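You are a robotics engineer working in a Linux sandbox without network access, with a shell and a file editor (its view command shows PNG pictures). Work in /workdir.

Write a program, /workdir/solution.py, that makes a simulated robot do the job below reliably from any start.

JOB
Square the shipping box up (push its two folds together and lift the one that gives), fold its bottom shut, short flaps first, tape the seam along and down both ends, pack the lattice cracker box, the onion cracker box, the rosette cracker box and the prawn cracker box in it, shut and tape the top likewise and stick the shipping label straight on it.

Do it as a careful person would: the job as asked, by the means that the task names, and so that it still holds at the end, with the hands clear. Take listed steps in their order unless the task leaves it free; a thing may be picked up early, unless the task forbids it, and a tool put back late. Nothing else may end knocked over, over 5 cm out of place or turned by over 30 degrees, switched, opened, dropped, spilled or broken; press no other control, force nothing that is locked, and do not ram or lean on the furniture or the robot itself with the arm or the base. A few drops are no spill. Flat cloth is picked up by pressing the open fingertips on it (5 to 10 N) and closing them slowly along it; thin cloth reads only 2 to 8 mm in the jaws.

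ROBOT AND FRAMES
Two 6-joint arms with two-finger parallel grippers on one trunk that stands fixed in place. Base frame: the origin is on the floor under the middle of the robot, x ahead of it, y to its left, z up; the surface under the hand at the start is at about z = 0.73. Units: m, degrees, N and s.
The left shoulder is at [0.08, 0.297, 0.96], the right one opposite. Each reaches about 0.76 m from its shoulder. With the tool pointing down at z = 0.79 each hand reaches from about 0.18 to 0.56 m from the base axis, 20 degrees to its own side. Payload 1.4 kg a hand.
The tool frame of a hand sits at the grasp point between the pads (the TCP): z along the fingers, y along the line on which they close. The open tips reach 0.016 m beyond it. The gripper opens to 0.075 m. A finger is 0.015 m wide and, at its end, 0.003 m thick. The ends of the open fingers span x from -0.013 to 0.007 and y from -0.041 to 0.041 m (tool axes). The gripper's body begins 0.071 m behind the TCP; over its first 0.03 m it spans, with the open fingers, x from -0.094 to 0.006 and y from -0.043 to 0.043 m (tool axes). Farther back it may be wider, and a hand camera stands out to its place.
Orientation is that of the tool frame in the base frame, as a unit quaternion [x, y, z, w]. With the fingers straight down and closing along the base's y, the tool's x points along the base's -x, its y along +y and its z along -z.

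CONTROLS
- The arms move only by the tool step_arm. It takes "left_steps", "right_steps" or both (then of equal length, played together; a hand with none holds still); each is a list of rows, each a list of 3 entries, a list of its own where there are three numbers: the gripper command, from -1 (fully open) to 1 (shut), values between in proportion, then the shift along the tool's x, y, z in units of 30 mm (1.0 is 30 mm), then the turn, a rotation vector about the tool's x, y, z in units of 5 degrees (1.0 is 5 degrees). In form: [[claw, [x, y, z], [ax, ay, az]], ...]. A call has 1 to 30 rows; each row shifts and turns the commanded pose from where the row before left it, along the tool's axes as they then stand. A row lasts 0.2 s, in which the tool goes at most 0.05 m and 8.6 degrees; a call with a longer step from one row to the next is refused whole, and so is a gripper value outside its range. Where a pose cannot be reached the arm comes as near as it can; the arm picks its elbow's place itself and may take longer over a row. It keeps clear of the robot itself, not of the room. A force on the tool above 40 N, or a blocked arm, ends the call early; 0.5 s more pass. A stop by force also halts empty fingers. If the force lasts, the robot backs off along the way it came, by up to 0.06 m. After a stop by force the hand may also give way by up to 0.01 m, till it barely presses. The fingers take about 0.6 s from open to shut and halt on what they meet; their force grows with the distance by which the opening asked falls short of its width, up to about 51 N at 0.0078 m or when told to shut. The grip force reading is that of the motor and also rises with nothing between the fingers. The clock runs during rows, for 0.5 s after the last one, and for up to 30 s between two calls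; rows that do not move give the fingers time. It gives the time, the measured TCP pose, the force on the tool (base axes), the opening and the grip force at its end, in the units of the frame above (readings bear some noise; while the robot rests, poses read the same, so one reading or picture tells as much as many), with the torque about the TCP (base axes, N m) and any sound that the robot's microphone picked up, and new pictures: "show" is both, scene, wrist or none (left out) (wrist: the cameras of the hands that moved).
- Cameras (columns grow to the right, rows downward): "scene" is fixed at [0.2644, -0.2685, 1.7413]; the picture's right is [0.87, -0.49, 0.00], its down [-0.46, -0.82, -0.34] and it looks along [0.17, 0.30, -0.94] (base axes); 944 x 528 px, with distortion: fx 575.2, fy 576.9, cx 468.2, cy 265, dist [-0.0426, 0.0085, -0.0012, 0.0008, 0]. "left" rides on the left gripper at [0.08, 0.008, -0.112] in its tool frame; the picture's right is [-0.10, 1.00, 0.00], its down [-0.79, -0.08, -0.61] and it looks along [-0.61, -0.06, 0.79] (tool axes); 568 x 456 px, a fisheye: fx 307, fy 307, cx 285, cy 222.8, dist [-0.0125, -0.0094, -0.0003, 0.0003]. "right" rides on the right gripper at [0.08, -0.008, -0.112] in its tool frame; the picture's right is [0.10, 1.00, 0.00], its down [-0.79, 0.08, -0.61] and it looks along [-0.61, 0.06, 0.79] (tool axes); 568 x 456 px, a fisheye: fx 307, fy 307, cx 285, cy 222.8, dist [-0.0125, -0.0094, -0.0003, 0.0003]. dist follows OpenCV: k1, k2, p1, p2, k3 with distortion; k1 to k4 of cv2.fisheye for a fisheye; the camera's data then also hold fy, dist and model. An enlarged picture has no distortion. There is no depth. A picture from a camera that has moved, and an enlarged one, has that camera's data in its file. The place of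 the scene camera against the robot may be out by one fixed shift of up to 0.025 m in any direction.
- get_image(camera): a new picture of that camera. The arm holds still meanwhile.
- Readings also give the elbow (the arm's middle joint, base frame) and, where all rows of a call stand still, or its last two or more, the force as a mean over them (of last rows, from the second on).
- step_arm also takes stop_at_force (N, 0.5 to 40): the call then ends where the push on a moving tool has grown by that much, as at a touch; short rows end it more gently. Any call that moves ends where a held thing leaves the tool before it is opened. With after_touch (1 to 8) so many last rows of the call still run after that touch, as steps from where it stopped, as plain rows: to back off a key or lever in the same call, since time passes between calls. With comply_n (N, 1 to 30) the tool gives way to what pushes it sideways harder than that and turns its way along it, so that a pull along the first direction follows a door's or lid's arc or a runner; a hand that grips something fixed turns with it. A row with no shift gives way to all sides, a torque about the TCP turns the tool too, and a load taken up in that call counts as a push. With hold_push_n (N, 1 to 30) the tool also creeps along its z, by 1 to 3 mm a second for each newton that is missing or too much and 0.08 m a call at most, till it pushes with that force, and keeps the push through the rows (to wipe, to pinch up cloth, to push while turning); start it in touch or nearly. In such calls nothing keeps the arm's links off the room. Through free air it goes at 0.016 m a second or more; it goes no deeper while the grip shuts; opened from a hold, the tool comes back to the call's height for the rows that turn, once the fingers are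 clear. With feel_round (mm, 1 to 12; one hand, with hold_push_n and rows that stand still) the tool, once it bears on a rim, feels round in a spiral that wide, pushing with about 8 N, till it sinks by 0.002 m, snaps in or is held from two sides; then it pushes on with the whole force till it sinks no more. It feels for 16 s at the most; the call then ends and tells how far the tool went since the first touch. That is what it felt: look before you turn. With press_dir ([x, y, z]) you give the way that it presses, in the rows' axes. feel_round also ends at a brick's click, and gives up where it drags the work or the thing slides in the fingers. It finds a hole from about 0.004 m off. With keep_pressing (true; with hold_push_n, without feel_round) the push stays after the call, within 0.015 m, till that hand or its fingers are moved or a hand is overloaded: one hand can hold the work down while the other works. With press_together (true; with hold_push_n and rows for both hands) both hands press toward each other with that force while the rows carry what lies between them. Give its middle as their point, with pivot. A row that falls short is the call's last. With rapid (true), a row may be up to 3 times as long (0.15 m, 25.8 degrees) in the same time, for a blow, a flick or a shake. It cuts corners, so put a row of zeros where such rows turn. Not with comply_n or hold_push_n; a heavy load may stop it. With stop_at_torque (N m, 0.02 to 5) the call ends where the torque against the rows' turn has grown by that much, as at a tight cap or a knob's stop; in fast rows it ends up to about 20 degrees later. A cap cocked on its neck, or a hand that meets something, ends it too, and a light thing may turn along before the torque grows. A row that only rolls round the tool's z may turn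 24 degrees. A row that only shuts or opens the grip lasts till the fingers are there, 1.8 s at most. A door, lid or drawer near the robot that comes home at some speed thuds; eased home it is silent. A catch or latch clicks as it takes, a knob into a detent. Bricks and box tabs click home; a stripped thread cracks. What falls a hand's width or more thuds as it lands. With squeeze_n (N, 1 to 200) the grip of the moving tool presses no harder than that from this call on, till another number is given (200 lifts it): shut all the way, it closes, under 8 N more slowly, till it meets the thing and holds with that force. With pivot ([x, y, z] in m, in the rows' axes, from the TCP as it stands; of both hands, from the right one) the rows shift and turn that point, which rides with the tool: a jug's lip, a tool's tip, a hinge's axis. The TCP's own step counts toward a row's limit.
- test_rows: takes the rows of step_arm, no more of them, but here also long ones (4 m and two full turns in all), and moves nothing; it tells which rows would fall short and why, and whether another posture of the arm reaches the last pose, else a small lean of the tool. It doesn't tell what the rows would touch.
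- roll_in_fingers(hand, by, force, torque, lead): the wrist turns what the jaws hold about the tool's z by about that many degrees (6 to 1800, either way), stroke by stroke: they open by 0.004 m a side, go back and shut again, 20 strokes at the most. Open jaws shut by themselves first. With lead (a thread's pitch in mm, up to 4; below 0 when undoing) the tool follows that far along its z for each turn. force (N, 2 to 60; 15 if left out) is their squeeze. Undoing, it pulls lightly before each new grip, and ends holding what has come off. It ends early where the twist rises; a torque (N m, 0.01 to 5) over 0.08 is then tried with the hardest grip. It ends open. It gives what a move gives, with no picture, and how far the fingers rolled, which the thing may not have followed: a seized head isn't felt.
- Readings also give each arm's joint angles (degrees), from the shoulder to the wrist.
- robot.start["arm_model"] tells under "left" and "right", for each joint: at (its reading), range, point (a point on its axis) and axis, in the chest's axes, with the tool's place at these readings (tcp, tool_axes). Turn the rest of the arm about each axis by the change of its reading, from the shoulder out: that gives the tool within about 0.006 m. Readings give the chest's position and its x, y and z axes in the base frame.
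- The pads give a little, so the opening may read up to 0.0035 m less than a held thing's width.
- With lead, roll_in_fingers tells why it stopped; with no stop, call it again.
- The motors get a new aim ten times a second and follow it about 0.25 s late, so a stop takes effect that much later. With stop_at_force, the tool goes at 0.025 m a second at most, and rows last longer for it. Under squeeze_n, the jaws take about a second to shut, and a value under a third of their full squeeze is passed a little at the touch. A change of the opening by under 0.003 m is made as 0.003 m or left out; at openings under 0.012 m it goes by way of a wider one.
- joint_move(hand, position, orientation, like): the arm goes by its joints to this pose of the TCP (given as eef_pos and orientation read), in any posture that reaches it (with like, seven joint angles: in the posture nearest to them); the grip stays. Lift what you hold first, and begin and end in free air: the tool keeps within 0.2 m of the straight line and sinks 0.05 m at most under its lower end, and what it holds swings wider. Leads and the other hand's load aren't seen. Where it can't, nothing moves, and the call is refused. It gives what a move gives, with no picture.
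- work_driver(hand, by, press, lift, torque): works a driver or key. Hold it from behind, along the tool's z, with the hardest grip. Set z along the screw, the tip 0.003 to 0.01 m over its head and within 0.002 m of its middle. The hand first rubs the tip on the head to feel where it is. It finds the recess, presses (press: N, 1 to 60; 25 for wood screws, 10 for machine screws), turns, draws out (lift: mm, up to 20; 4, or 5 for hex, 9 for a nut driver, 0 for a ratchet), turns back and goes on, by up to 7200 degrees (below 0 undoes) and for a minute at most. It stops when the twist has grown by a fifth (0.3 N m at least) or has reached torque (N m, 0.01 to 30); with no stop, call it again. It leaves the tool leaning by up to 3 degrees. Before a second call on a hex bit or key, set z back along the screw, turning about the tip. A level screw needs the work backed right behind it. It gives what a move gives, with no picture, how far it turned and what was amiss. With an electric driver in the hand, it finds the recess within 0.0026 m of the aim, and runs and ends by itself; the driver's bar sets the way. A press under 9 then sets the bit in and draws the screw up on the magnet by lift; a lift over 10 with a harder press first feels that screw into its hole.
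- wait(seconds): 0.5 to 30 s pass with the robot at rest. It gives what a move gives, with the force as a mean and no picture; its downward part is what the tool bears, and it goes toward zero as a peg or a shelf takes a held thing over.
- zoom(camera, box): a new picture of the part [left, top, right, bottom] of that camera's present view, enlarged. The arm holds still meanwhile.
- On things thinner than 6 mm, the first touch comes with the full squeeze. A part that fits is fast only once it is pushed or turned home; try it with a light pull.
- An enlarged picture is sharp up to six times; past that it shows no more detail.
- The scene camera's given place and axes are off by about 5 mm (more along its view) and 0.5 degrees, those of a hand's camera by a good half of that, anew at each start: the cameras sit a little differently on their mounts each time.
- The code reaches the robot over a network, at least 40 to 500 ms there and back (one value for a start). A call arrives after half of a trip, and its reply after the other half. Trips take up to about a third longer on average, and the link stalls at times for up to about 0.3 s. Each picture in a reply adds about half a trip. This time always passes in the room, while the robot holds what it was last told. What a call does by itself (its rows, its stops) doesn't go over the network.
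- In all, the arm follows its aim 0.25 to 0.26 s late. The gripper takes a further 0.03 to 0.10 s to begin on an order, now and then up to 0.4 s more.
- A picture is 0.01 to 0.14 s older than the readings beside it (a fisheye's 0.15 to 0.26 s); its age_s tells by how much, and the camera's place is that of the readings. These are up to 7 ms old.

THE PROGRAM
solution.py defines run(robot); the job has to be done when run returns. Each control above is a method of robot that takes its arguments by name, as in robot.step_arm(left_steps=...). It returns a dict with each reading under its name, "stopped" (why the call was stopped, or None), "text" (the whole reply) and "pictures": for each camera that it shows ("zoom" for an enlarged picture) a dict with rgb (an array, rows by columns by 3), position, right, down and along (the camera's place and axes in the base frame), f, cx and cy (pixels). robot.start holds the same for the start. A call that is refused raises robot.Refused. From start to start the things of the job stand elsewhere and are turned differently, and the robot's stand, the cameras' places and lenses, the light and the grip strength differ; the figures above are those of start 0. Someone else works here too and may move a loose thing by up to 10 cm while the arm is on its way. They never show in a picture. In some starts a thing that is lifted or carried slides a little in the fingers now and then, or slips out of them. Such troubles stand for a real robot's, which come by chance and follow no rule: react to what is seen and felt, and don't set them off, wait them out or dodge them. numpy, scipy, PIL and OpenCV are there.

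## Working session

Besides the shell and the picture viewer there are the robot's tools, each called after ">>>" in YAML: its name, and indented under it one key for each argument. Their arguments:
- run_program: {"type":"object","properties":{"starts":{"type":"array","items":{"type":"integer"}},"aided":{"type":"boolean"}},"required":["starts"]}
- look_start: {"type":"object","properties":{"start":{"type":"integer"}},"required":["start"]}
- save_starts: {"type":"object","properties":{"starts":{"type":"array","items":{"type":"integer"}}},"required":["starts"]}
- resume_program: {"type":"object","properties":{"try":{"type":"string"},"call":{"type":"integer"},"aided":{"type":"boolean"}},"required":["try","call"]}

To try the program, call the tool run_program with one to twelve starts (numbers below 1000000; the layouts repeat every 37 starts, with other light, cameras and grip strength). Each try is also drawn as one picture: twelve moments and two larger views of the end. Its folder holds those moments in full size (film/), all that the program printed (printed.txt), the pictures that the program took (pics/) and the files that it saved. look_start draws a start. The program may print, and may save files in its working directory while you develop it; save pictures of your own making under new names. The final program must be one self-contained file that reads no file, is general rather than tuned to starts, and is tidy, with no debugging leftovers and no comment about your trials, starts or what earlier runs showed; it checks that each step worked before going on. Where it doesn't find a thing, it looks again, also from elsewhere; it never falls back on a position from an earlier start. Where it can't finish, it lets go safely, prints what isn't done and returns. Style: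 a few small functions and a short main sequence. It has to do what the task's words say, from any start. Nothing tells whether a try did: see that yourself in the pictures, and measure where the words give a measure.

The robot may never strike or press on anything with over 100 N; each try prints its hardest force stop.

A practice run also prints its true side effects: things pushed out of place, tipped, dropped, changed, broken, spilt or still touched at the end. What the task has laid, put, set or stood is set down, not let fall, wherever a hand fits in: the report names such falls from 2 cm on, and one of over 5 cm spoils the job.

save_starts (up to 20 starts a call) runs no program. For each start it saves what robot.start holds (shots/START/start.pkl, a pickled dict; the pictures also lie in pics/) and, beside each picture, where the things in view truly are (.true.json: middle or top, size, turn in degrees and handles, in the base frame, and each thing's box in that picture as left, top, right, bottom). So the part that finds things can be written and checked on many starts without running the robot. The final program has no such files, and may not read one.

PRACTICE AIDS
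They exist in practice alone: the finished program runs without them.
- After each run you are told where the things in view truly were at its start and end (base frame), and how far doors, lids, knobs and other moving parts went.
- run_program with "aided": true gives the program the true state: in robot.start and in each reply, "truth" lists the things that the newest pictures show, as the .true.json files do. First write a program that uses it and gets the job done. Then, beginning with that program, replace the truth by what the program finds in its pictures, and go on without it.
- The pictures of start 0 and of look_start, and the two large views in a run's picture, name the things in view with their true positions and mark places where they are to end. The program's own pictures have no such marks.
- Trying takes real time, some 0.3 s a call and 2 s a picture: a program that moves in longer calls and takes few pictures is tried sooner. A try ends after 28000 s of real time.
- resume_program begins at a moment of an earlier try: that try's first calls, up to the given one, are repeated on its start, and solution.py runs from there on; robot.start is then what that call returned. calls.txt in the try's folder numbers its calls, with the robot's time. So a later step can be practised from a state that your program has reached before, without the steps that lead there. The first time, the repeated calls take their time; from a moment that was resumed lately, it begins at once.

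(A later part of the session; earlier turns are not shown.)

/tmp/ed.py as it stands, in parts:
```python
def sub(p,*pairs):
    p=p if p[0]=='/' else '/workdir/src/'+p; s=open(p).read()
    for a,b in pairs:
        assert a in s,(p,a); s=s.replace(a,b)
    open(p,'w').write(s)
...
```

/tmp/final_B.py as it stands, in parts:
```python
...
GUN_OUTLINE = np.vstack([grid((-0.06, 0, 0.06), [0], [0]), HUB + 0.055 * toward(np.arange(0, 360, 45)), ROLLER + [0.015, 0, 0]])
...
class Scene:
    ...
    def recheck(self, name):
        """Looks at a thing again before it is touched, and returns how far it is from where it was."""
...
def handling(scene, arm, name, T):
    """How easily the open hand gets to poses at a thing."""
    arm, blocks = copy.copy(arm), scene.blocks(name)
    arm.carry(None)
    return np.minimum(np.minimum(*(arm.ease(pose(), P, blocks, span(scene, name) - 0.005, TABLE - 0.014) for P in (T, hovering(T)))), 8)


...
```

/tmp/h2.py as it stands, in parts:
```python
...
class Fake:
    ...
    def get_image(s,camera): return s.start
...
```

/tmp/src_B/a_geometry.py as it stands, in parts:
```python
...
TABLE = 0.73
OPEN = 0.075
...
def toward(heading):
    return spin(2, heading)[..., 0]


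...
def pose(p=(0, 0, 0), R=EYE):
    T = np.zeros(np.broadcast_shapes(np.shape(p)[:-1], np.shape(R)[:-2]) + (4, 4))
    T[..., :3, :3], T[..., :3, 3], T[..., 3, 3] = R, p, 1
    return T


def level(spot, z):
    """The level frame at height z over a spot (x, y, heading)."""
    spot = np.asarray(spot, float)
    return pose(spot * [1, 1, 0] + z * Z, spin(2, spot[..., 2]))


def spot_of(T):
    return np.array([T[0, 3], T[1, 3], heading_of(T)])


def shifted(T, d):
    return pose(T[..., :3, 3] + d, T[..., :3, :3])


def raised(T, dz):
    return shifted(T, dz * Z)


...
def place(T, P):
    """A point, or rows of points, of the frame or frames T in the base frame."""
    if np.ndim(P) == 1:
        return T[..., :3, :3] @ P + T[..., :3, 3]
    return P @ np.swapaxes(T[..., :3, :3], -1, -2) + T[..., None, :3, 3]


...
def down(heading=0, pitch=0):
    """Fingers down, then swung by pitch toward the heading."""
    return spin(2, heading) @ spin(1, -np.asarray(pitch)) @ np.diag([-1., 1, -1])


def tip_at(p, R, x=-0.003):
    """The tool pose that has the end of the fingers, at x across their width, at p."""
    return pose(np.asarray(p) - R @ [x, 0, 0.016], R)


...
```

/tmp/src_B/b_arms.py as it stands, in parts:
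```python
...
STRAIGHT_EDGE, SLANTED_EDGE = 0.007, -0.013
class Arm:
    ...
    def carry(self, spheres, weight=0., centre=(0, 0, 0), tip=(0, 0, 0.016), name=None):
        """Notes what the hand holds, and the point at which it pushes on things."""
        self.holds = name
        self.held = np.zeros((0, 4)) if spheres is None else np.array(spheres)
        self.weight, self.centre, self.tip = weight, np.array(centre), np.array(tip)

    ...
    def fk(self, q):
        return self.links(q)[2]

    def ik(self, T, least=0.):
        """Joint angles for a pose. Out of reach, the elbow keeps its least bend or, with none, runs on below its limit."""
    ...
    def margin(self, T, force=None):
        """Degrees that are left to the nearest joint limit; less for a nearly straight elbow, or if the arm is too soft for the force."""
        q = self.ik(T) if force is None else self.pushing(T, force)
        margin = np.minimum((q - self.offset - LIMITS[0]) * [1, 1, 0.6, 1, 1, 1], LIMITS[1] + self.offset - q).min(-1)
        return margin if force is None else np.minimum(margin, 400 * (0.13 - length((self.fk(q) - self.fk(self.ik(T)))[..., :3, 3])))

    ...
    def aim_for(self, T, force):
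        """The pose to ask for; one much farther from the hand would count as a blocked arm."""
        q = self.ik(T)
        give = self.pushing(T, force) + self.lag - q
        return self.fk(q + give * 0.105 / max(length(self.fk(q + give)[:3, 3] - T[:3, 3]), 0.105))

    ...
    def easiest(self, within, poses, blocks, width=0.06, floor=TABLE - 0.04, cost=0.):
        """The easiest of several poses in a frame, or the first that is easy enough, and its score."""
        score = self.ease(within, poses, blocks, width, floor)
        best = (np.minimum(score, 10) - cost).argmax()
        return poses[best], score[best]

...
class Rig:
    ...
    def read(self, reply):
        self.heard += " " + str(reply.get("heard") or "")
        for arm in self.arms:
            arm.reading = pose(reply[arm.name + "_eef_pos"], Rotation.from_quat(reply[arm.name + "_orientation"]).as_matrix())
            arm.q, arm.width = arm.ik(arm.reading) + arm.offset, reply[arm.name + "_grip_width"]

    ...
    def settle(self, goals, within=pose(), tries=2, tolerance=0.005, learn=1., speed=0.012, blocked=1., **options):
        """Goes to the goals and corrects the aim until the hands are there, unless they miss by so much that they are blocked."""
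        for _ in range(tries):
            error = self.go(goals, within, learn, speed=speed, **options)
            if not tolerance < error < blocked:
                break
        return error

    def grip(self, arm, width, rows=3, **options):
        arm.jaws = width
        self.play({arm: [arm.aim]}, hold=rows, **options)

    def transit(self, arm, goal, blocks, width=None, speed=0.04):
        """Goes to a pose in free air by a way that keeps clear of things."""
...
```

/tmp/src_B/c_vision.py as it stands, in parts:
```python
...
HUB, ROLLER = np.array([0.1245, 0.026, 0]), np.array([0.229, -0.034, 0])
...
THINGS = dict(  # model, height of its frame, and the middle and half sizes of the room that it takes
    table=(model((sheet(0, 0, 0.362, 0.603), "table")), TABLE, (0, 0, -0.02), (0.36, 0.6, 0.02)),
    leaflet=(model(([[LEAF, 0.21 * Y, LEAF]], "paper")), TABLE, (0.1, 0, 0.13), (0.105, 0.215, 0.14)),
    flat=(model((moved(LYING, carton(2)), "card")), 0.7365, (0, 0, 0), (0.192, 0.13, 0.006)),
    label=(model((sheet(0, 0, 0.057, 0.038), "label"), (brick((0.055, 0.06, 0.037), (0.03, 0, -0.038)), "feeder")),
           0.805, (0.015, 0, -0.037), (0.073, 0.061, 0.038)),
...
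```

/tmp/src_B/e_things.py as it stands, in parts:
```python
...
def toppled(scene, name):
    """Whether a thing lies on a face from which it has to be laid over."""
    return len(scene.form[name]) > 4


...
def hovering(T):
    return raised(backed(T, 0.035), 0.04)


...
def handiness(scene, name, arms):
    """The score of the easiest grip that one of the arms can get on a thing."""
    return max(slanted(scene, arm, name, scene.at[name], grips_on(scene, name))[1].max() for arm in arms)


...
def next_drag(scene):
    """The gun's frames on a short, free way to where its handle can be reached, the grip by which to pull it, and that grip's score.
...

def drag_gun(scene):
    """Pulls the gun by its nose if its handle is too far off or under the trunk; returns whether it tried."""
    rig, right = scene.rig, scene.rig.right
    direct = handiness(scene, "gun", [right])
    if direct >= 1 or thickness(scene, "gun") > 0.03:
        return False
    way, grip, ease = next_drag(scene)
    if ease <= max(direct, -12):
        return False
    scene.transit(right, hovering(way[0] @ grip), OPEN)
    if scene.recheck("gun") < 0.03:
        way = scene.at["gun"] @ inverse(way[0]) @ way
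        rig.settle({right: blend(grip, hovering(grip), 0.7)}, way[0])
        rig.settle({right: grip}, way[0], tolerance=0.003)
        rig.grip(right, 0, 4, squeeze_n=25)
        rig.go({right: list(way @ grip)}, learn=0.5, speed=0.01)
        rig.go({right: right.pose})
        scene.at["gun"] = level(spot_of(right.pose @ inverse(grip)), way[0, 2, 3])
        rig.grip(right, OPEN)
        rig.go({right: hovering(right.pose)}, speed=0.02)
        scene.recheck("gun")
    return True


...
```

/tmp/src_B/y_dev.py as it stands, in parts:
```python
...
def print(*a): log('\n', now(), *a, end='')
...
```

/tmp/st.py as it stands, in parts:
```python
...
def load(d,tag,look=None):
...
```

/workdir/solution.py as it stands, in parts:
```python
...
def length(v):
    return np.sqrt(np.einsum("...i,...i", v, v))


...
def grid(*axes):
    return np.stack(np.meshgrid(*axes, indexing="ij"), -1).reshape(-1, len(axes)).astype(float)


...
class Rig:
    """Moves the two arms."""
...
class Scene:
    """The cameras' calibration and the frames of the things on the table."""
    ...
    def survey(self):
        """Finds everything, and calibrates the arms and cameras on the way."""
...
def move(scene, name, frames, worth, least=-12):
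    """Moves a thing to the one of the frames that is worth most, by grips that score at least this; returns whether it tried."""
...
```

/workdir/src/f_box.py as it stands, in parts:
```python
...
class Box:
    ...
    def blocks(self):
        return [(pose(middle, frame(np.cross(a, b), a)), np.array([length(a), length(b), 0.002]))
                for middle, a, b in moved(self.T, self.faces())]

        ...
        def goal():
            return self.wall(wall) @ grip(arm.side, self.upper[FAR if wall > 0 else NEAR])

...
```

```bash
cd /workdir; cat > /tmp/s19.py <<'E'
exec(open('/tmp/s15.py').read().rsplit("if __name__",1)[0])
s=load('152_322',60); b=s.box; r=s.rig.right
s.at['gun']=G=level((0.753,-0.628,92),0.759); s.form['gun']=THINGS['gun']
print({k:spot_of(v).round(2) for k,v in s.at.items()}, THINGS['leaflet'][1:4])
print('hub',place(G,HUB),'nose',place(G,ROLLER))
for nm,p in (('hub top',HUB+0.03*Z),('hub in',HUB+0.015*Z),('roll near',HUB+(0,0.04,0.03)),('nose',ROLLER+0.008*Z),('handle',np.array([0.03,0,0]))):
    P=place(G,p); hd=np.degrees(np.arctan2(P[1]+0.297,P[0]-0.08))
    print(nm,P.round(3),[(k,round(float(r.margin(pose(P,down(hd,k))[None])[0])),round(float(handling(s,r,'gun',pose(P,down(hd,k))[None])[0]))) for k in range(30,91,10)])
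E
python3 /tmp/s19.py; sed -n 335,359p src/c_vision.py; grep -n "^def pressing" -A8 src/e_poses.py; grep -n "^def down" -A5 src/a_geometry.py; grep -n "def go" -A40 src/b_arms.py;  grep -n "def margin" -A14 src/b_arms.py; ls runs/152_start322/pics | grep png | sort -n | tail -12 | tr '\n' ' '
python3 - <<'E'
import cv2,glob,numpy as np,re
fs=sorted(glob.glob('/workdir/runs/152_start322/pics/*.png'),key=lambda f:int(re.findall(r'(\d+)_',f.split('/')[-1])[0]))
sc=[f for f in fs if 'scene' in f][-1]; im=cv2.imread(sc)
a=cv2.imread('/workdir/start0/pics/000_scene.png')
cv2.imwrite('/workdir/pics/a.png',np.vstack([im,a]))
E
```

```text
{'table': array([ 0.63, -0.17, -0.09]), 'leaflet': array([ 0.77, -0.17, -0.05]), 'label': array([0.58, 0.17, 0.59]), 'gun': array([ 0.75, -0.63, 92.  ])} (0.73, (0.1, 0, 0.13), (0.105, 0.215, 0.14))
hub [ 0.723 -0.504  0.759] nose [ 0.779 -0.398  0.759]
hub top [ 0.723 -0.504  0.789] [(30, -48, -48), (40, -27, -27), (50, -9, -9), (60, 14, 8), (70, 22, 6), (80, 26, -6), (90, 26, -17)]
hub in [ 0.723 -0.504  0.774] [(30, -47, -47), (40, -26, -26), (50, -9, -9), (60, 14, 8), (70, 22, -2), (80, 25, -14), (90, 25, -24)]
roll near [ 0.683 -0.506  0.789] [(30, -28, -28), (40, -9, -9), (50, 17, 8), (60, 27, 8), (70, 32, 6), (80, 35, -6), (90, 21, -17)]
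nose [ 0.779 -0.398  0.767] [(30, -64, -64), (40, -43, -43), (50, -25, -25), (60, -11, -11), (70, 9, -8), (80, 14, -17), (90, 14, -28)]
handle [ 0.752 -0.598  0.759] [(30, -80, -80), (40, -58, -58), (50, -39, -39), (60, -24, -24), (70, -14, -14), (80, -9, -21), (90, -9, -32)]

CRACKERS = ("lattice", "onion", "rosette", "prawn")
HUB, ROLLER = np.array([0.1245, 0.026, 0]), np.array([0.229, -0.034, 0])
PLATE = np.array([[(0.1, 0.007, -0.029), (0.051, -0.002, 0), (0, 0.03, 0)], [(0.151, 0.003, -0.0289), (0.037, -0.038, 0), (0.037, -0.004, 0)]])
TAPE = np.array([[(0.194, 0.006, 0), (0.025, -0.045, 0), 0.024 * Z]])
LEAF = 0.149 * spin(1, 27)[:, 2]
LYING, HALF_TURN = pose(R=spin(0, 90)), pose(R=spin(2, 180))
GUN_OUTLINE = np.vstack([grid((-0.06, 0, 0.06), [0], [0]), HUB + 0.055 * toward(np.arange(0, 360, 45)), ROLLER + [0.015, 0, 0]])
CRACKER_OUTLINE = grid((-0.043, 0, 0.043), (-0.027, 0.027), [0])
TABLE_TOP = np.array([0.362, 0.603, 1])
TABLE_RIM = model((rim(0.33, 0.57), "table"), (rim(0.39, 0.63), "beyond"))
THINGS = dict(  # model, height of its frame, and the middle and half sizes of the room that it takes
    table=(model((sheet(0, 0, 0.362, 0.603), "table")), TABLE, (0, 0, -0.02), (0.36, 0.6, 0.02)),
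    leaflet=(model(([[LEAF, 0.21 * Y, LEAF]], "paper")), TABLE, (0.1, 0, 0.13), (0.105, 0.215, 0.14)),
    flat=(model((moved(LYING, carton(2)), "card")), 0.7365, (0, 0, 0), (0.192, 0.13, 0.006)),
    label=(model((sheet(0, 0, 0.057, 0.038), "label"), (brick((0.055, 0.06, 0.037), (0.03, 0, -0.038)), "feeder")),
           0.805, (0.015, 0, -0.037), (0.073, 0.061, 0.038)),
    gun=(model((brick((0.064, 0.01, 0.0135), 0.002 * Z), "red"), (TAPE, "roll"), (disc(HUB + 0.026 * Z, 0.035), "red"),
               (disc(HUB + 0.025 * Z, 0.051), "roll"), (drum(HUB, 0.051, 30), "roll")), 0.759, (0.09, 0.012, 0), (0.156, 0.066, 0.03)),
    **{name: (cracker_model(name), 0.749, (0, 0, 0), (0.0425, 0.027, 0.019)) for name in CRACKERS})
FALLEN = dict(  # other forms of a thing, each followed by the turns after which it topples the right way, and their costs
    gun=[fallen_gun(180, 0), fallen_gun(-90, 20.5), fallen_gun(90, 7)],
    **{name: [(model((brick(half), name)), TABLE + half[2], (0, 0, 0), half, *zip(turns, (0, 0, 25))) for half, turns in (
        ((0.0425, 0.027, 0.019), ()), ((0.0425, 0.019, 0.027), spin(0, (60, -60, 0))), ((0.019, 0.027, 0.0425), spin(1, (75, -75, 0))))]
       for name in CRACKERS})
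102:def pressing(arm, P):
103-    """In the base frame: fingertips on points, leaning as their distance from the shoulder asks."""
104-    d = P - arm.axis
105-    pitch = np.interp(length(d[..., :2]), (0.3, 0.6, 0.7), (5, 35, 55))
106-    return tip_at(P, down(np.degrees(np.arctan2(d[..., 1], d[..., 0])), pitch), STRAIGHT_EDGE)
107-
108-
109-def flat_hand(pitch, roll):
110-    """Fingers that point along x and close vertically."""
139:def down(heading=0, pitch=0):
140-    """Fingers down, then swung by pitch toward the heading."""
141-    return spin(2, heading) @ spin(1, -np.asarray(pitch)) @ np.diag([-1., 1, -1])
142-
143-
144-def tip_at(p, R, x=-0.003):
254:    def go(self, goals, within=pose(), learn=0., slack=0.04, touching=(), **options):
255-        """Moves through one goal or a list of goals for each arm, and returns the larger miss.
256-
257-        With learn, that share of the last miss is added to the aim, up to slack, to make up for the joints'
258-        friction. For an arm that is touching a surface, the miss along its push is left out of that.
259-        """
260-        ways, last = {}, {}
261-        for arm, way in goals.items():
262-            way = [goal_in(within, goal) for goal in (way if isinstance(way, list) else [way])]
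263-            way = [(arm.nearest(T), force) for T, force in way]
264-            arm.lag = arm.lag + learn * arm.miss if learn else np.zeros(6)
265-            T, force = way[-1]
266-            aim = arm.fk(arm.ik(T) + arm.lag)
267-            if arm in touching:
268-                aim = shifted(aim, (place(T, arm.tip) - place(aim, arm.tip)) @ unit(force) * unit(force))
269-            share = slack / max(length(aim[:3, 3] - T[:3, 3]), slack)
270-            arm.lag = np.clip(share * (arm.ik(aim) - arm.ik(T)), -15, 15)
271-            ways[arm], last[arm] = [arm.aim_for(*goal) for goal in way], way[-1]
272-        self.play(ways, **options)
273-        errors = []
274-        for arm, (T, force) in last.items():
275-            error = place(T, arm.tip) - place(arm.pose, arm.tip)
276-            if arm in touching:
277-                depth = error @ unit(force) * unit(force)
278-                T, error = shifted(T, -depth), error - depth
279-            arm.miss = arm.ik(T) - arm.q
280-            errors.append(length(error))
281-        return max(errors)
282-
283-    def settle(self, goals, within=pose(), tries=2, tolerance=0.005, learn=1., speed=0.012, blocked=1., **options):
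284-        """Goes to the goals and corrects the aim until the hands are there, unless they miss by so much that they are blocked."""
285-        for _ in range(tries):
286-            error = self.go(goals, within, learn, speed=speed, **options)
287-            if not tolerance < error < blocked:
288-                break
289-        return error
290-
291-    def grip(self, arm, width, rows=3, **options):
292-        arm.jaws = width
293-        self.play({arm: [arm.aim]}, hold=rows, **options)
294-
77:    def margin(self, T, force=None):
78-        """Degrees that are left to the nearest joint limit; less for a nearly straight elbow, or if the arm is too soft for the force."""
79-        q = self.ik(T) if force is None else self.pushing(T, force)
80-        margin = np.minimum((q - self.offset - LIMITS[0]) * [1, 1, 0.6, 1, 1, 1], LIMITS[1] + self.offset - q).min(-1)
81-        return margin if force is None else np.minimum(margin, 400 * (0.13 - length((self.fk(q) - self.fk(self.ik(T)))[..., :3, 3])))
82-
83-    def pushing(self, T, force):
84-        """The aim at which the soft joints bear the load and push with this force at pose T."""
85-        q = self.ik(T)
86-        places, axes, _ = self.links(q)
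87-        moment = sum(np.cross(place(T, point)[..., None, :] - places, np.asarray(push)[..., None, :])
88-                     for push, point in ((force, self.tip), (self.weight * Z, self.centre)))
89-        return q + np.degrees((axes * moment).sum(-1) / STIFFNESS)
90-
91-    def aim_for(self, T, force):
1204_scene.png 1205_left.png 1206_right.png 1218_scene.png 1219_left.png 1220_right.png 1227_scene.png 1228_left.png 1229_right.png 1230_scene.png 1231_left.png 1232_right.png 
```

View /workdir/pics/a.png

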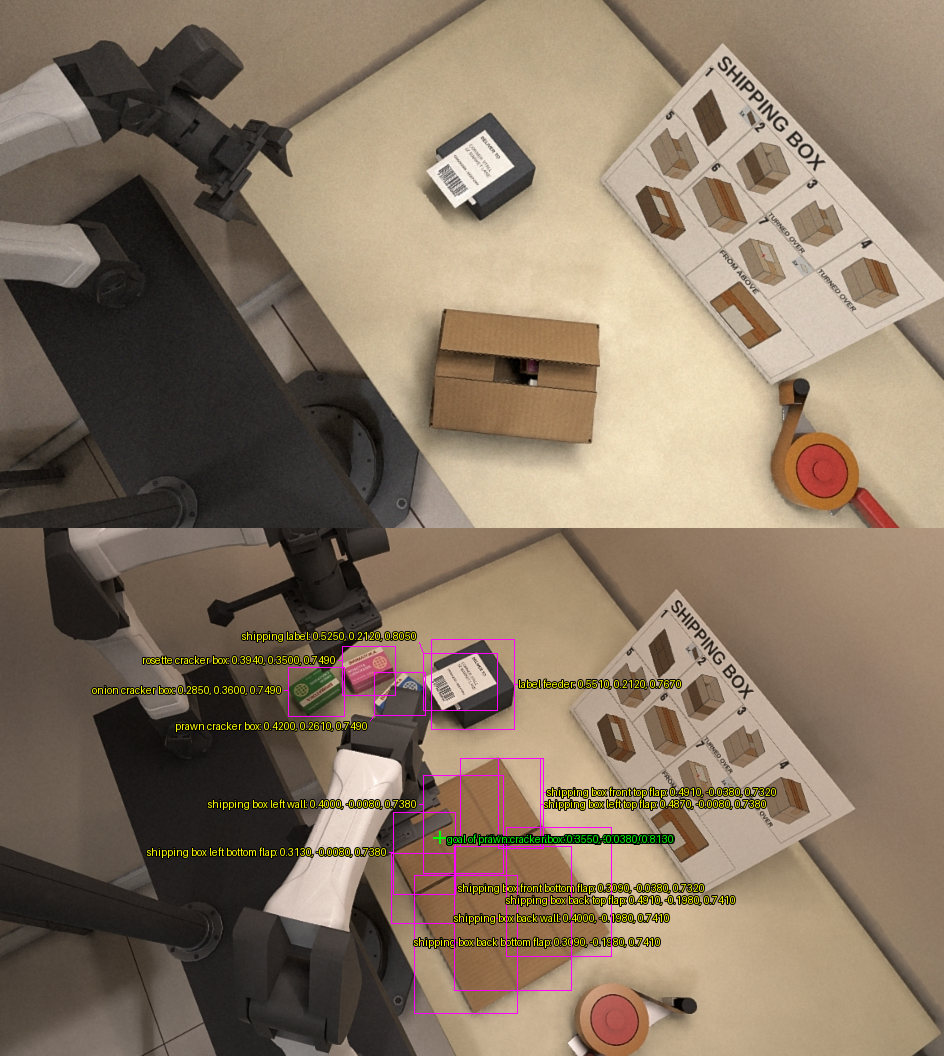

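```bash
cd /workdir; cat > /tmp/f3.py <<'E'
exec(open('/tmp/ed.py').read())
sub('e_things.py',
('''def drag_gun(scene):
    """Pulls the gun by its nose if its handle is too far off or under the trunk; returns whether it tried."""''',
'''def rake_gun(scene):
    """Draws a gun that is too far off for any grip nearer, with shut fingertips pressed on its hub; returns whether it tried."""
    rig, right, G = scene.rig, scene.rig.right, scene.at["gun"]
    hub = place(G, HUB) + 0.028 * Z
    x, y, _ = hub - right.axis
    heading = np.degrees(np.arctan2(y, x))
    T, ease = right.easiest(pose(), tip_at(hub, down(heading, np.arange(45, 76, 5)), STRAIGHT_EDGE), scene.blocks("gun"), 0, TABLE)
    ways = -np.linspace(0, 0.14, 8)[:, None, None] * toward(heading + np.array([0, 15, -15, 30, -30]))
    room = scene.room(shifted(G, ways), GUN_OUTLINE, ("gun",), -0.01)
    way = ways[:, np.minimum(room[2:].min(0), 8).argmax()]
    way = way[np.cumprod(scene.room(shifted(G, way), GUN_OUTLINE, ("gun", "leaflet"), 0.1) > 2) > 0]
    if ease < 0 or len(way) < 3 or np.hypot(x, y) < 0.55:
        return False
    scene.transit(right, raised(T, 0.05), 0)
    rig.settle({right: raised(T, 0.02)})
    for step, force in [(way[0], 4), (way[0], 9)] + [(step, 13) for step in way]:
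        rig.go({right: (shifted(T, step), -force * Z)}, learn=0.5, touching=[right], speed=0.007)
    rig.go({right: [right.pose, raised(right.pose, 0.07)]}, speed=0.015)
    scene.at["gun"] = shifted(G, 0.7 * way[-1])
    rig.grip(right, OPEN)
    scene.recheck("gun")
    return True


def drag_gun(scene):
    """Pulls the gun by its nose if its handle is too far off or under the trunk; returns whether it tried."""'''),
('''    if ease <= max(direct, -12):
        return False
    scene.transit(right, hovering(way[0] @ grip), OPEN)''','''    if max(direct, ease) < -5 and rake_gun(scene):
        return True
    if ease <= max(direct, -12):
        return False
    scene.transit(right, hovering(way[0] @ grip), OPEN)'''))
E
python3 /tmp/f3.py; dev/build.sh
cat > /tmp/s20.py <<'E'
exec(open('/tmp/st.py').read())
import sys
d,spot={'a':('152_322',(0.753,-0.628,92)),'b':('148_303',(0.642,-0.446,149)),'c':('148_307',(0.8,-0.455,121)),'d':('152_322',(0.8,-0.6,150))}[sys.argv[1]]
s=load(d,60); r=s.rig.right; s.park=lambda a:0; s.recheck=lambda n:0; r.carry(None)
r.aim=r.fk(r.folded); r.q=r.ik(r.aim)
s.form['gun']=THINGS['gun']; s.at['gun']=level(spot,0.759)
def tr(arm,goal,*a,**k): print(' transit',goal[:3,3].round(3),goal[:3,2].round(2),'margin %.0f'%arm.margin(goal[None])[0])
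def go(goals,*a,**k):
    g=goals[r]
    if isinstance(g,tuple): print('  press',place(g[0],r.tip).round(3),g[1][2],'margin %.0f'%r.margin(g[0][None],g[1][None])[0],'aim dz %.3f'%(r.aim_for(*g)[2,3]-g[0][2,3]))
    return 0
s.transit=tr; s.rig.go=go; s.rig.grip=lambda *a,**k:0
for k in range(2):
    direct=handiness(s,'gun',[r]); way,grip,ease=next_drag(s); print(spot_of(s.at['gun']),'direct %.0f drag %.0f'%(direct,ease))
    if max(direct,ease)<-5: print(rake_gun(s))
    else: break
E
for k in a b c d; do timeout 100 python3 /tmp/s20.py $k > /tmp/s20_$k.txt 2>&1 & done; wait; tail -n 30 /tmp/s20_?.txt; grep -n "STRAIGHT_EDGE" src/*.py | head -3; sed -n 144,150p src/a_geometry.py; grep -n "self.tip" src/b_arms.py
```

```text
==> /tmp/s20_a.txt <==
[ 0.753 -0.628 92.   ] direct -36 drag -55
 transit [ 0.714 -0.502  0.852] [ 0.78 -0.24 -0.57] margin 10
  press [ 0.727 -0.506  0.793] -4.0 margin 13 aim dz -0.042
  press [ 0.727 -0.506  0.793] -9.0 margin 8 aim dz -0.087
  press [ 0.727 -0.506  0.793] -13.0 margin -11 aim dz -0.088
  press [ 0.707 -0.5    0.793] -13.0 margin -9 aim dz -0.087
  press [ 0.688 -0.494  0.793] -13.0 margin -7 aim dz -0.085
  press [ 0.669 -0.488  0.793] -13.0 margin -6 aim dz -0.084
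  press [ 0.65  -0.482  0.793] -13.0 margin -4 aim dz -0.082
  press [ 0.631 -0.476  0.793] -13.0 margin -2 aim dz -0.081
  press [ 0.612 -0.47   0.793] -13.0 margin -1 aim dz -0.079
  press [ 0.593 -0.464  0.793] -13.0 margin 1 aim dz -0.078
True
[ 0.659 -0.599 92.   ] direct -0 drag 3

==> /tmp/s20_b.txt <==
[  0.642  -0.446 149.   ] direct 8 drag 4

==> /tmp/s20_c.txt <==
[  0.8    -0.455 121.   ] direct -27 drag -29
 transit [ 0.702 -0.361  0.85 ] [ 0.9  -0.09 -0.42] margin 33
  press [ 0.717 -0.362  0.793] -4.0 margin 32 aim dz -0.044
  press [ 0.717 -0.362  0.793] -9.0 margin 7 aim dz -0.087
  press [ 0.717 -0.362  0.793] -13.0 margin -12 aim dz -0.088
  press [ 0.698 -0.37   0.793] -13.0 margin -11 aim dz -0.087
  press [ 0.68  -0.379  0.793] -13.0 margin -9 aim dz -0.086
  press [ 0.662 -0.387  0.793] -13.0 margin -8 aim dz -0.085
  press [ 0.644 -0.395  0.793] -13.0 margin -6 aim dz -0.084
  press [ 0.626 -0.404  0.793] -13.0 margin -5 aim dz -0.083
  press [ 0.607 -0.412  0.793] -13.0 margin -3 aim dz -0.082
  press [ 0.589 -0.42   0.793] -13.0 margin -2 aim dz -0.081
True
[  0.711  -0.496 121.   ] direct 2 drag 1

==> /tmp/s20_d.txt <==
[  0.8  -0.6 150. ] direct -64 drag 6
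src/b_arms.py:13:STRAIGHT_EDGE, SLANTED_EDGE = 0.007, -0.013
src/e_poses.py:35:    return tip_at(point + aside, spin(0, tilt) @ down(heading, lean), np.interp(angle, (30, 90), (SLANTED_EDGE, STRAIGHT_EDGE)))
src/e_poses.py:71:    return tip_at((-0.02, 0.058, LID + z), down(-55, 72), STRAIGHT_EDGE)
def tip_at(p, R, x=-0.003):
    """The tool pose that has the end of the fingers, at x across their width, at p."""
    return pose(np.asarray(p) - R @ [x, 0, 0.016], R)


def goal_in(frames, goal):
    """A goal is a pose, or a pose and the force with which to push there; returns both in the base frame."""
32:        self.weight, self.centre, self.tip = weight, np.array(centre), np.array(tip)
88:                     for push, point in ((force, self.tip), (self.weight * Z, self.centre)))
```

```bash
cd /workdir; cp solution.py /tmp/final_C0.py; cat >> solution.py <<'E'


def run(robot):
    scene = Scene(Rig(robot))
    scene.survey()
    scene.at.pop("flat")
    rig, right = scene.rig, scene.rig.right
    print("home", spot_of(scene.at["gun"]))
    frames = level(grid(np.arange(0.55, 0.7, 0.02), np.arange(-0.66, -0.5, 0.02), range(30, 71, 10)), 0.759)
    frames = frames[scene.room(frames, GUN_OUTLINE, ("gun",), -0.01) > 5]
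    far = length((place(frames, HUB) - right.axis)[:, :2])
    print(move(scene, "gun", frames, -300 * np.abs(far - 0.67), -3))
    G = scene.at["gun"]
    print("far", spot_of(G), length((place(G, HUB) - right.axis)[:2]))
    go = rig.go

    def spy(goals, *a, **k):
        e = go(goals, *a, **k)
        if isinstance(goals.get(right), tuple):
            print("  want", place(goals[right][0], (0.007, 0, 0.016)).round(3), "at", place(right.pose, (0.007, 0, 0.016)).round(3))
            if len(LOG) % 3 == 2:
                robot.get_image(camera="scene")
            LOG.append(1)
        return e

    LOG = []
    rig.go = spy
    print(rake_gun(scene), spot_of(scene.at["gun"]))
E
ls runs/152_start322/pics | grep right.png | sort -n | sed -n 1,30p | tr '\n' ' '
```

```text
000_right.png 038_right.png 043_right.png 047_right.png 052_right.png 056_right.png 061_right.png 065_right.png 073_right.png 079_right.png 088_right.png 110_right.png 115_right.png 128_right.png 134_right.png 153_right.png 157_right.png 170_right.png 182_right.png 192_right.png 202_right.png 206_right.png 224_right.png 234_right.png 238_right.png 252_right.png 261_right.png 290_right.png 306_right.png 312_right.png 
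```

>>> run_program:
  starts: [322,307]
  aided: true

```text
start 322: the program ran to its end; ended at 202 s after 94 calls; force stops 0; side effects: none; picture: runs/153_start322/film.png
truly, at the start (base frame, m): lattice cracker box middle [0.313, 0.102, 0.749], turned -12.0 degrees; shipping box inside top [0.48, -0.068, 0.813], turned -98.0 degrees; onion cracker box middle [0.451, 0.174, 0.749], turned -14.0 degrees; rosette cracker box middle [0.451, 0.093, 0.749], turned 0.0 degrees; prawn cracker box middle [0.442, 0.286, 0.749], turned 80.0 degrees; shipping label middle [0.575, 0.162, 0.805], turned -90.0 degrees; shipping box front bottom flap middle [0.434, -0.062, 0.732], turned to 0.0 degrees (shut 90.0, open 0.0); shipping box left bottom flap middle [0.442, -0.032, 0.738], turned to 0.0 degrees (shut 90.0, open 0.0); shipping box back bottom flap middle [0.412, -0.22, 0.741], turned to 0.0 degrees (shut 90.0, open 0.0); shipping box left wall middle [0.529, -0.044, 0.738], turned to 2.0 degrees (shut 90.0, open 0.0); shipping box back wall middle [0.502, -0.233, 0.741], turned to 178.0 degrees (shut 90.0, open 0.0); label feeder middle [0.601, 0.162, 0.767], turned -90.0 degrees; shipping box left top flap middle [0.615, -0.056, 0.738], turned to 0.0 degrees (shut 90.0, open 0.0); shipping box front top flap middle [0.615, -0.087, 0.732], turned to 0.0 degrees (shut 90.0, open 0.0); shipping box back top flap middle [0.593, -0.245, 0.741], turned to 0.0 degrees (shut 90.0, open 0.0)
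truly, at the end (base frame, m): shipping box middle [0.524, -0.074, 0.732], turned -98.0 degrees; lattice cracker box middle [0.313, 0.102, 0.749], turned -12.0 degrees; shipping box inside top [0.48, -0.068, 0.813], turned -98.0 degrees; onion cracker box middle [0.451, 0.174, 0.749], turned -14.0 degrees; rosette cracker box middle [0.451, 0.093, 0.749], turned 0.0 degrees; prawn cracker box middle [0.442, 0.286, 0.749], turned 80.0 degrees; shipping label middle [0.575, 0.162, 0.805], turned -90.0 degrees; shipping box right top flap middle [0.585, -0.274, 0.735], turned to -0.0 degrees (shut 90.0, open 0.0); red tape gun middle [0.664, -0.487, 0.759], turned 28.0 degrees; shipping box right wall middle [0.498, -0.263, 0.735], turned to 2.0 degrees (shut 90.0, open 0.0); shipping box back top flap middle [0.593, -0.245, 0.741], turned to 0.0 degrees (shut 90.0, open 0.0); shipping box back wall middle [0.502, -0.233, 0.741], turned to 178.0 degrees (shut 90.0, open 0.0); shipping box right bottom flap middle [0.412, -0.25, 0.735], turned to -0.0 degrees (shut 90.0, open 0.0); shipping box back bottom flap middle [0.412, -0.22, 0.741], turned to 0.0 degrees (shut 90.0, open 0.0); shipping box front top flap middle [0.615, -0.087, 0.732], turned to 0.0 degrees (shut 90.0, open 0.0); shipping box front bottom flap middle [0.434, -0.062, 0.732], turned to 0.0 degrees (shut 90.0, open 0.0)
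truly, parts that move: shipping box front bottom flap turns from 90 (shut) to 0 (open) degrees: 0 at the start, 0 to 0 on the way, 0 at the end; shipping box left bottom flap turns from 90 (shut) to 0 (open) degrees: 0 at the start, 0 to 0 on the way, 0 at the end; shipping box back bottom flap turns from 90 (shut) to 0 (open) degrees: 0 at the start, 0 to 0 on the way, 0 at the end; shipping box left wall turns from 90 (shut) to 0 (open) degrees: 2 at the start, 2 to 2 on the way, 2 at the end; shipping box back wall turns from 90 (shut) to 0 (open) degrees: 178 at the start, 178 to 178 on the way, 178 at the end; shipping box left top flap turns from 90 (shut) to 0 (open) degrees: 0 at the start, 0 to 0 on the way, 0 at the end; shipping box front top flap turns from 90 (shut) to 0 (open) degrees: 0 at the start, 0 to 0 on the way, 0 at the end; shipping box back top flap turns from 90 (shut) to 0 (open) degrees: 0 at the start, 0 to 0 on the way, 0 at the end
home [ 0.39709134 -0.51722689 10.35876022]
True
far [ 0.60476676 -0.54151303 28.73960804] 0.6608060949240911
  want [ 0.701 -0.459  0.787] at [ 0.696 -0.456  0.787]
  want [ 0.701 -0.459  0.787] at [ 0.702 -0.459  0.791]
  want [ 0.701 -0.459  0.787] at [ 0.701 -0.458  0.79 ]
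  want [ 0.682 -0.454  0.787] at [ 0.684 -0.455  0.787]
  want [ 0.663 -0.449  0.787] at [ 0.663 -0.446  0.784]
  want [ 0.643 -0.444  0.787] at [ 0.589 -0.43   0.728]
  want [ 0.624 -0.44   0.787] at [ 0.59  -0.43   0.728]
  want [ 0.604 -0.435  0.787] at [ 0.589 -0.43   0.727]
  want [ 0.585 -0.43   0.787] at [ 0.581 -0.428  0.728]
  want [ 0.566 -0.425  0.787] at [ 0.562 -0.424  0.727]
True [ 0.60676138 -0.54527926 28.27862879]

start 307: the program ran to its end; ended at 194 s after 98 calls; force stops 1, the hardest at 40 N; side effects: none; picture: runs/153_start307/film.png
truly, at the start (base frame, m): shipping box middle [0.427, -0.158, 0.732], turned -75.0 degrees; lattice cracker box middle [0.337, 0.126, 0.749], turned 79.0 degrees; shipping box inside top [0.384, -0.17, 0.813], turned -75.0 degrees; onion cracker box middle [0.336, 0.259, 0.749], turned 59.0 degrees; rosette cracker box middle [0.486, 0.085, 0.749], turned 176.0 degrees; prawn cracker box middle [0.449, 0.225, 0.749], turned -26.0 degrees; shipping label middle [0.606, 0.197, 0.805], turned -80.0 degrees; shipping box left bottom flap middle [0.335, -0.152, 0.738], turned to 0.0 degrees (shut 90.0, open 0.0); shipping box front bottom flap middle [0.339, -0.182, 0.732], turned to 0.0 degrees (shut 90.0, open 0.0); shipping box left wall middle [0.419, -0.129, 0.738], turned to 2.0 degrees (shut 90.0, open 0.0); shipping box left top flap middle [0.504, -0.106, 0.738], turned to 0.0 degrees (shut 90.0, open 0.0); shipping box front top flap middle [0.515, -0.134, 0.732], turned to 0.0 degrees (shut 90.0, open 0.0); shipping box back bottom flap middle [0.381, -0.336, 0.741], turned to 0.0 degrees (shut 90.0, open 0.0); shipping box back wall middle [0.469, -0.312, 0.741], turned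 to 178.0 degrees (shut 90.0, open 0.0); label feeder middle [0.632, 0.202, 0.767], turned -80.0 degrees
truly, at the end (base frame, m): shipping box middle [0.425, -0.156, 0.732], turned -74.0 degrees; lattice cracker box middle [0.337, 0.126, 0.749], turned 79.0 degrees; shipping box inside top [0.382, -0.169, 0.813], turned -74.0 degrees; onion cracker box middle [0.336, 0.259, 0.749], turned 59.0 degrees; rosette cracker box middle [0.486, 0.085, 0.749], turned 176.0 degrees; prawn cracker box middle [0.449, 0.225, 0.749], turned -26.0 degrees; shipping label middle [0.606, 0.197, 0.805], turned -80.0 degrees; shipping box back wall middle [0.469, -0.31, 0.741], turned to 178.0 degrees (shut 90.0, open 0.0); shipping box back top flap middle [0.557, -0.284, 0.741], turned to 0.0 degrees (shut 90.0, open 0.0); red tape gun middle [0.669, -0.484, 0.759], turned 29.0 degrees; shipping box back bottom flap middle [0.382, -0.335, 0.741], turned to 0.0 degrees (shut 90.0, open 0.0); shipping box front top flap middle [0.512, -0.13, 0.732], turned to 0.0 degrees (shut 90.0, open 0.0); shipping box front bottom flap middle [0.337, -0.182, 0.732], turned to 0.0 degrees (shut 90.0, open 0.0); shipping box left wall middle [0.416, -0.127, 0.738], turned to 2.0 degrees (shut 90.0, open 0.0); shipping box left top flap middle [0.5, -0.103, 0.738], turned to 0.0 degrees (shut 90.0, open 0.0); shipping box left bottom flap middle [0.332, -0.152, 0.738], turned to 0.0 degrees (shut 90.0, open 0.0)
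truly, parts that move: shipping box left bottom flap turns from 90 (shut) to 0 (open) degrees: 0 at the start, 0 to 0 on the way, 0 at the end; shipping box front bottom flap turns from 90 (shut) to 0 (open) degrees: 0 at the start, 0 to 0 on the way, 0 at the end; shipping box left wall turns from 90 (shut) to 0 (open) degrees: 2 at the start, 2 to 2 on the way, 2 at the end; shipping box left top flap turns from 90 (shut) to 0 (open) degrees: 0 at the start, 0 to 0 on the way, 0 at the end; shipping box front top flap turns from 90 (shut) to 0 (open) degrees: 0 at the start, 0 to 0 on the way, 0 at the end; shipping box back bottom flap turns from 90 (shut) to 0 (open) degrees: 0 at the start, 0 to 0 on the way, 0 at the end; shipping box back wall turns from 90 (shut) to 0 (open) degrees: 178 at the start, 178 to 178 on the way, 178 at the end; shipping box back top flap turns from 90 (shut) to 0 (open) degrees: 0 at the start, 0 to 0 on the way, 0 at the end
home [ 0.4937195  -0.46826431 -3.0441054 ]
True
far [ 0.60946146 -0.54231431 29.09106833] 0.6649201206630693
  want [ 0.706 -0.459  0.787] at [ 0.698 -0.457  0.787]
  want [ 0.706 -0.459  0.787] at [ 0.705 -0.459  0.791]
  want [ 0.706 -0.459  0.787] at [ 0.704 -0.459  0.791]
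  want [ 0.686 -0.454  0.787] at [ 0.688 -0.455  0.787]
  want [ 0.667 -0.449  0.787] at [ 0.668 -0.447  0.785]
  want [ 0.647 -0.445  0.787] at [ 0.6   -0.429  0.732]
  want [ 0.628 -0.44   0.787] at [ 0.597 -0.429  0.728]
  want [ 0.609 -0.435  0.787] at [ 0.597 -0.429  0.728]
  want [ 0.589 -0.43   0.787] at [ 0.592 -0.429  0.728]
  want [ 0.57  -0.426  0.787] at [ 0.567 -0.425  0.728]
True [ 0.60853774 -0.542291   29.1645786 ]
```

```bash
cd /workdir; cp /tmp/final_C0.py /tmp/keep.py; ls runs/153_start322/pics | grep png | sort -n | tail -14 | tr '\n' ' '; tail -32 runs/153_start322/calls.txt | cut -c1-150; python3 - <<'E'
import cv2,glob,numpy as np,re
fs=sorted(glob.glob('/workdir/runs/153_start322/pics/*.png'),key=lambda f:int(re.findall(r'(\d+)_',f.split('/')[-1])[0]))
r=[f for f in fs if 'right' in f][-4:]
cv2.imwrite('/workdir/pics/a.png',np.vstack([np.hstack([cv2.imread(f) for f in r[:2]]),np.hstack([cv2.imread(f) for f in r[2:]])]))
E
```

```text
066_scene.png 068_scene.png 072_scene.png 073_right.png 080_right.png 088_scene.png 089_left.png 090_right.png 098_scene.png 103_scene.png 107_scene.png 111_scene.png 112_left.png 113_right.png 63 139.1 s step_arm
64 141.5 s step_arm
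65 141.9 s get_image
66 145.8 s step_arm
67 147.7 s step_arm
68 149.7 s step_arm
69 151.6 s step_arm
70 153.4 s step_arm
71 155.1 s step_arm
72 155.4 s get_image
73 155.9 s get_image
74 156.4 s get_image
75 162.8 s step_arm
76 164.5 s step_arm
77 166.9 s step_arm
78 169.8 s step_arm
79 174.4 s step_arm
80 174.7 s get_image
81 179.8 s step_arm
82 184.8 s step_arm
83 189.0 s step_arm
84 189.3 s get_image
85 190.7 s step_arm
86 192.0 s step_arm
87 193.4 s step_arm
88 193.7 s get_image
89 195.3 s step_arm
90 198.0 s step_arm
91 200.1 s step_arm
92 200.4 s get_image
93 200.9 s get_image
94 201.4 s get_image
```

View /workdir/pics/a.png

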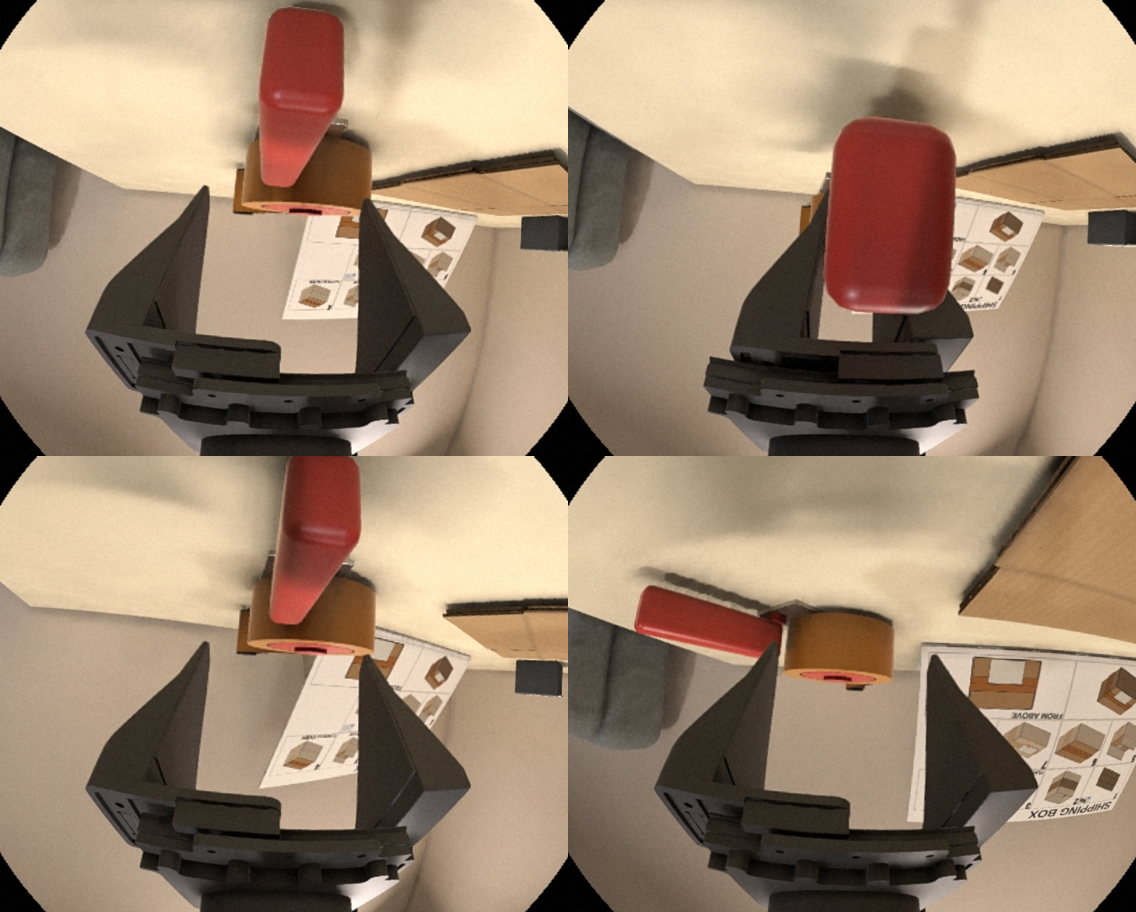

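```bash
cd /workdir; python3 - <<'E'
s=open('solution.py').read(); open('/tmp/devrun.py','w').write(s[s.rindex('\n\ndef run(robot)'):].replace('rake_gun','reel_in').replace('"at", place','"w %.3f"%right.width, "at", place'))
t=open('src/e_things.py').read(); a=t.index('def rake_gun'); b=t.index('def drag_gun')
t=t[:a]+'''def reel_in(scene):
    """Pulls a gun that is too far off for any other grip nearer by the low knob on its hub; returns whether it tried."""
    rig, right, G = scene.rig, scene.rig.right, scene.at["gun"]
    x, y, _ = place(G, HUB) - right.axis
    heading = np.degrees(np.arctan2(y, x))
    grips = tip_at(place(G, HUB) + 0.028 * Z + 0.005 * toward(heading), down(heading, np.arange(45, 76, 5)), STRAIGHT_EDGE)
    T, ease = right.easiest(pose(), grips, scene.blocks("gun"), 0.052, TABLE)
    ways = -np.linspace(0, 0.15, 6)[:, None, None] * toward(heading + np.array([0, 15, -15, 30, -30]))
    way = ways[:, np.minimum(scene.room(shifted(G, ways[2:]), GUN_OUTLINE, ("gun",), -0.01).min(0), 8).argmax()]
    way = way[np.cumprod(scene.room(shifted(G, way), GUN_OUTLINE, ("gun", "leaflet"), 0.1) > 2) > 0]
    if toppled(scene, "gun") or np.hypot(x, y) < 0.55 or ease < 0 or len(way) < 2:
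        return False
    scene.transit(right, raised(T, 0.05), 0.052)
    if scene.recheck("gun") < 0.03:
        T = shifted(T, place(scene.at["gun"], HUB) - place(G, HUB))
        rig.settle({right: raised(T, 0.015)}, tries=3, tolerance=0.003)
        for _ in range(2):
            rig.go({right: (T, -5 * Z)}, learn=0.6, touching=[right], speed=0.007)
        rig.grip(right, 0, 5, squeeze_n=200)
        for step in way[1:]:
            if right.width > 0.01:
                rig.go({right: (shifted(T, step), -3 * Z)}, learn=0.5, touching=[right], speed=0.007)
        rig.go({right: right.pose})
        scene.at["gun"] = shifted(G, (right.pose - T)[:3, 3] * [1, 1, 0])
        rig.grip(right, OPEN)
        rig.go({right: raised(right.pose, 0.07)}, speed=0.015)
        scene.recheck("gun")
    return True


'''+t[b:].replace('rake_gun','reel_in')
open('src/e_things.py','w').write(t)
E
dev/build.sh; cp solution.py /tmp/final_C1.py; cat /tmp/devrun.py >> solution.py
```

```text
(no output)
```

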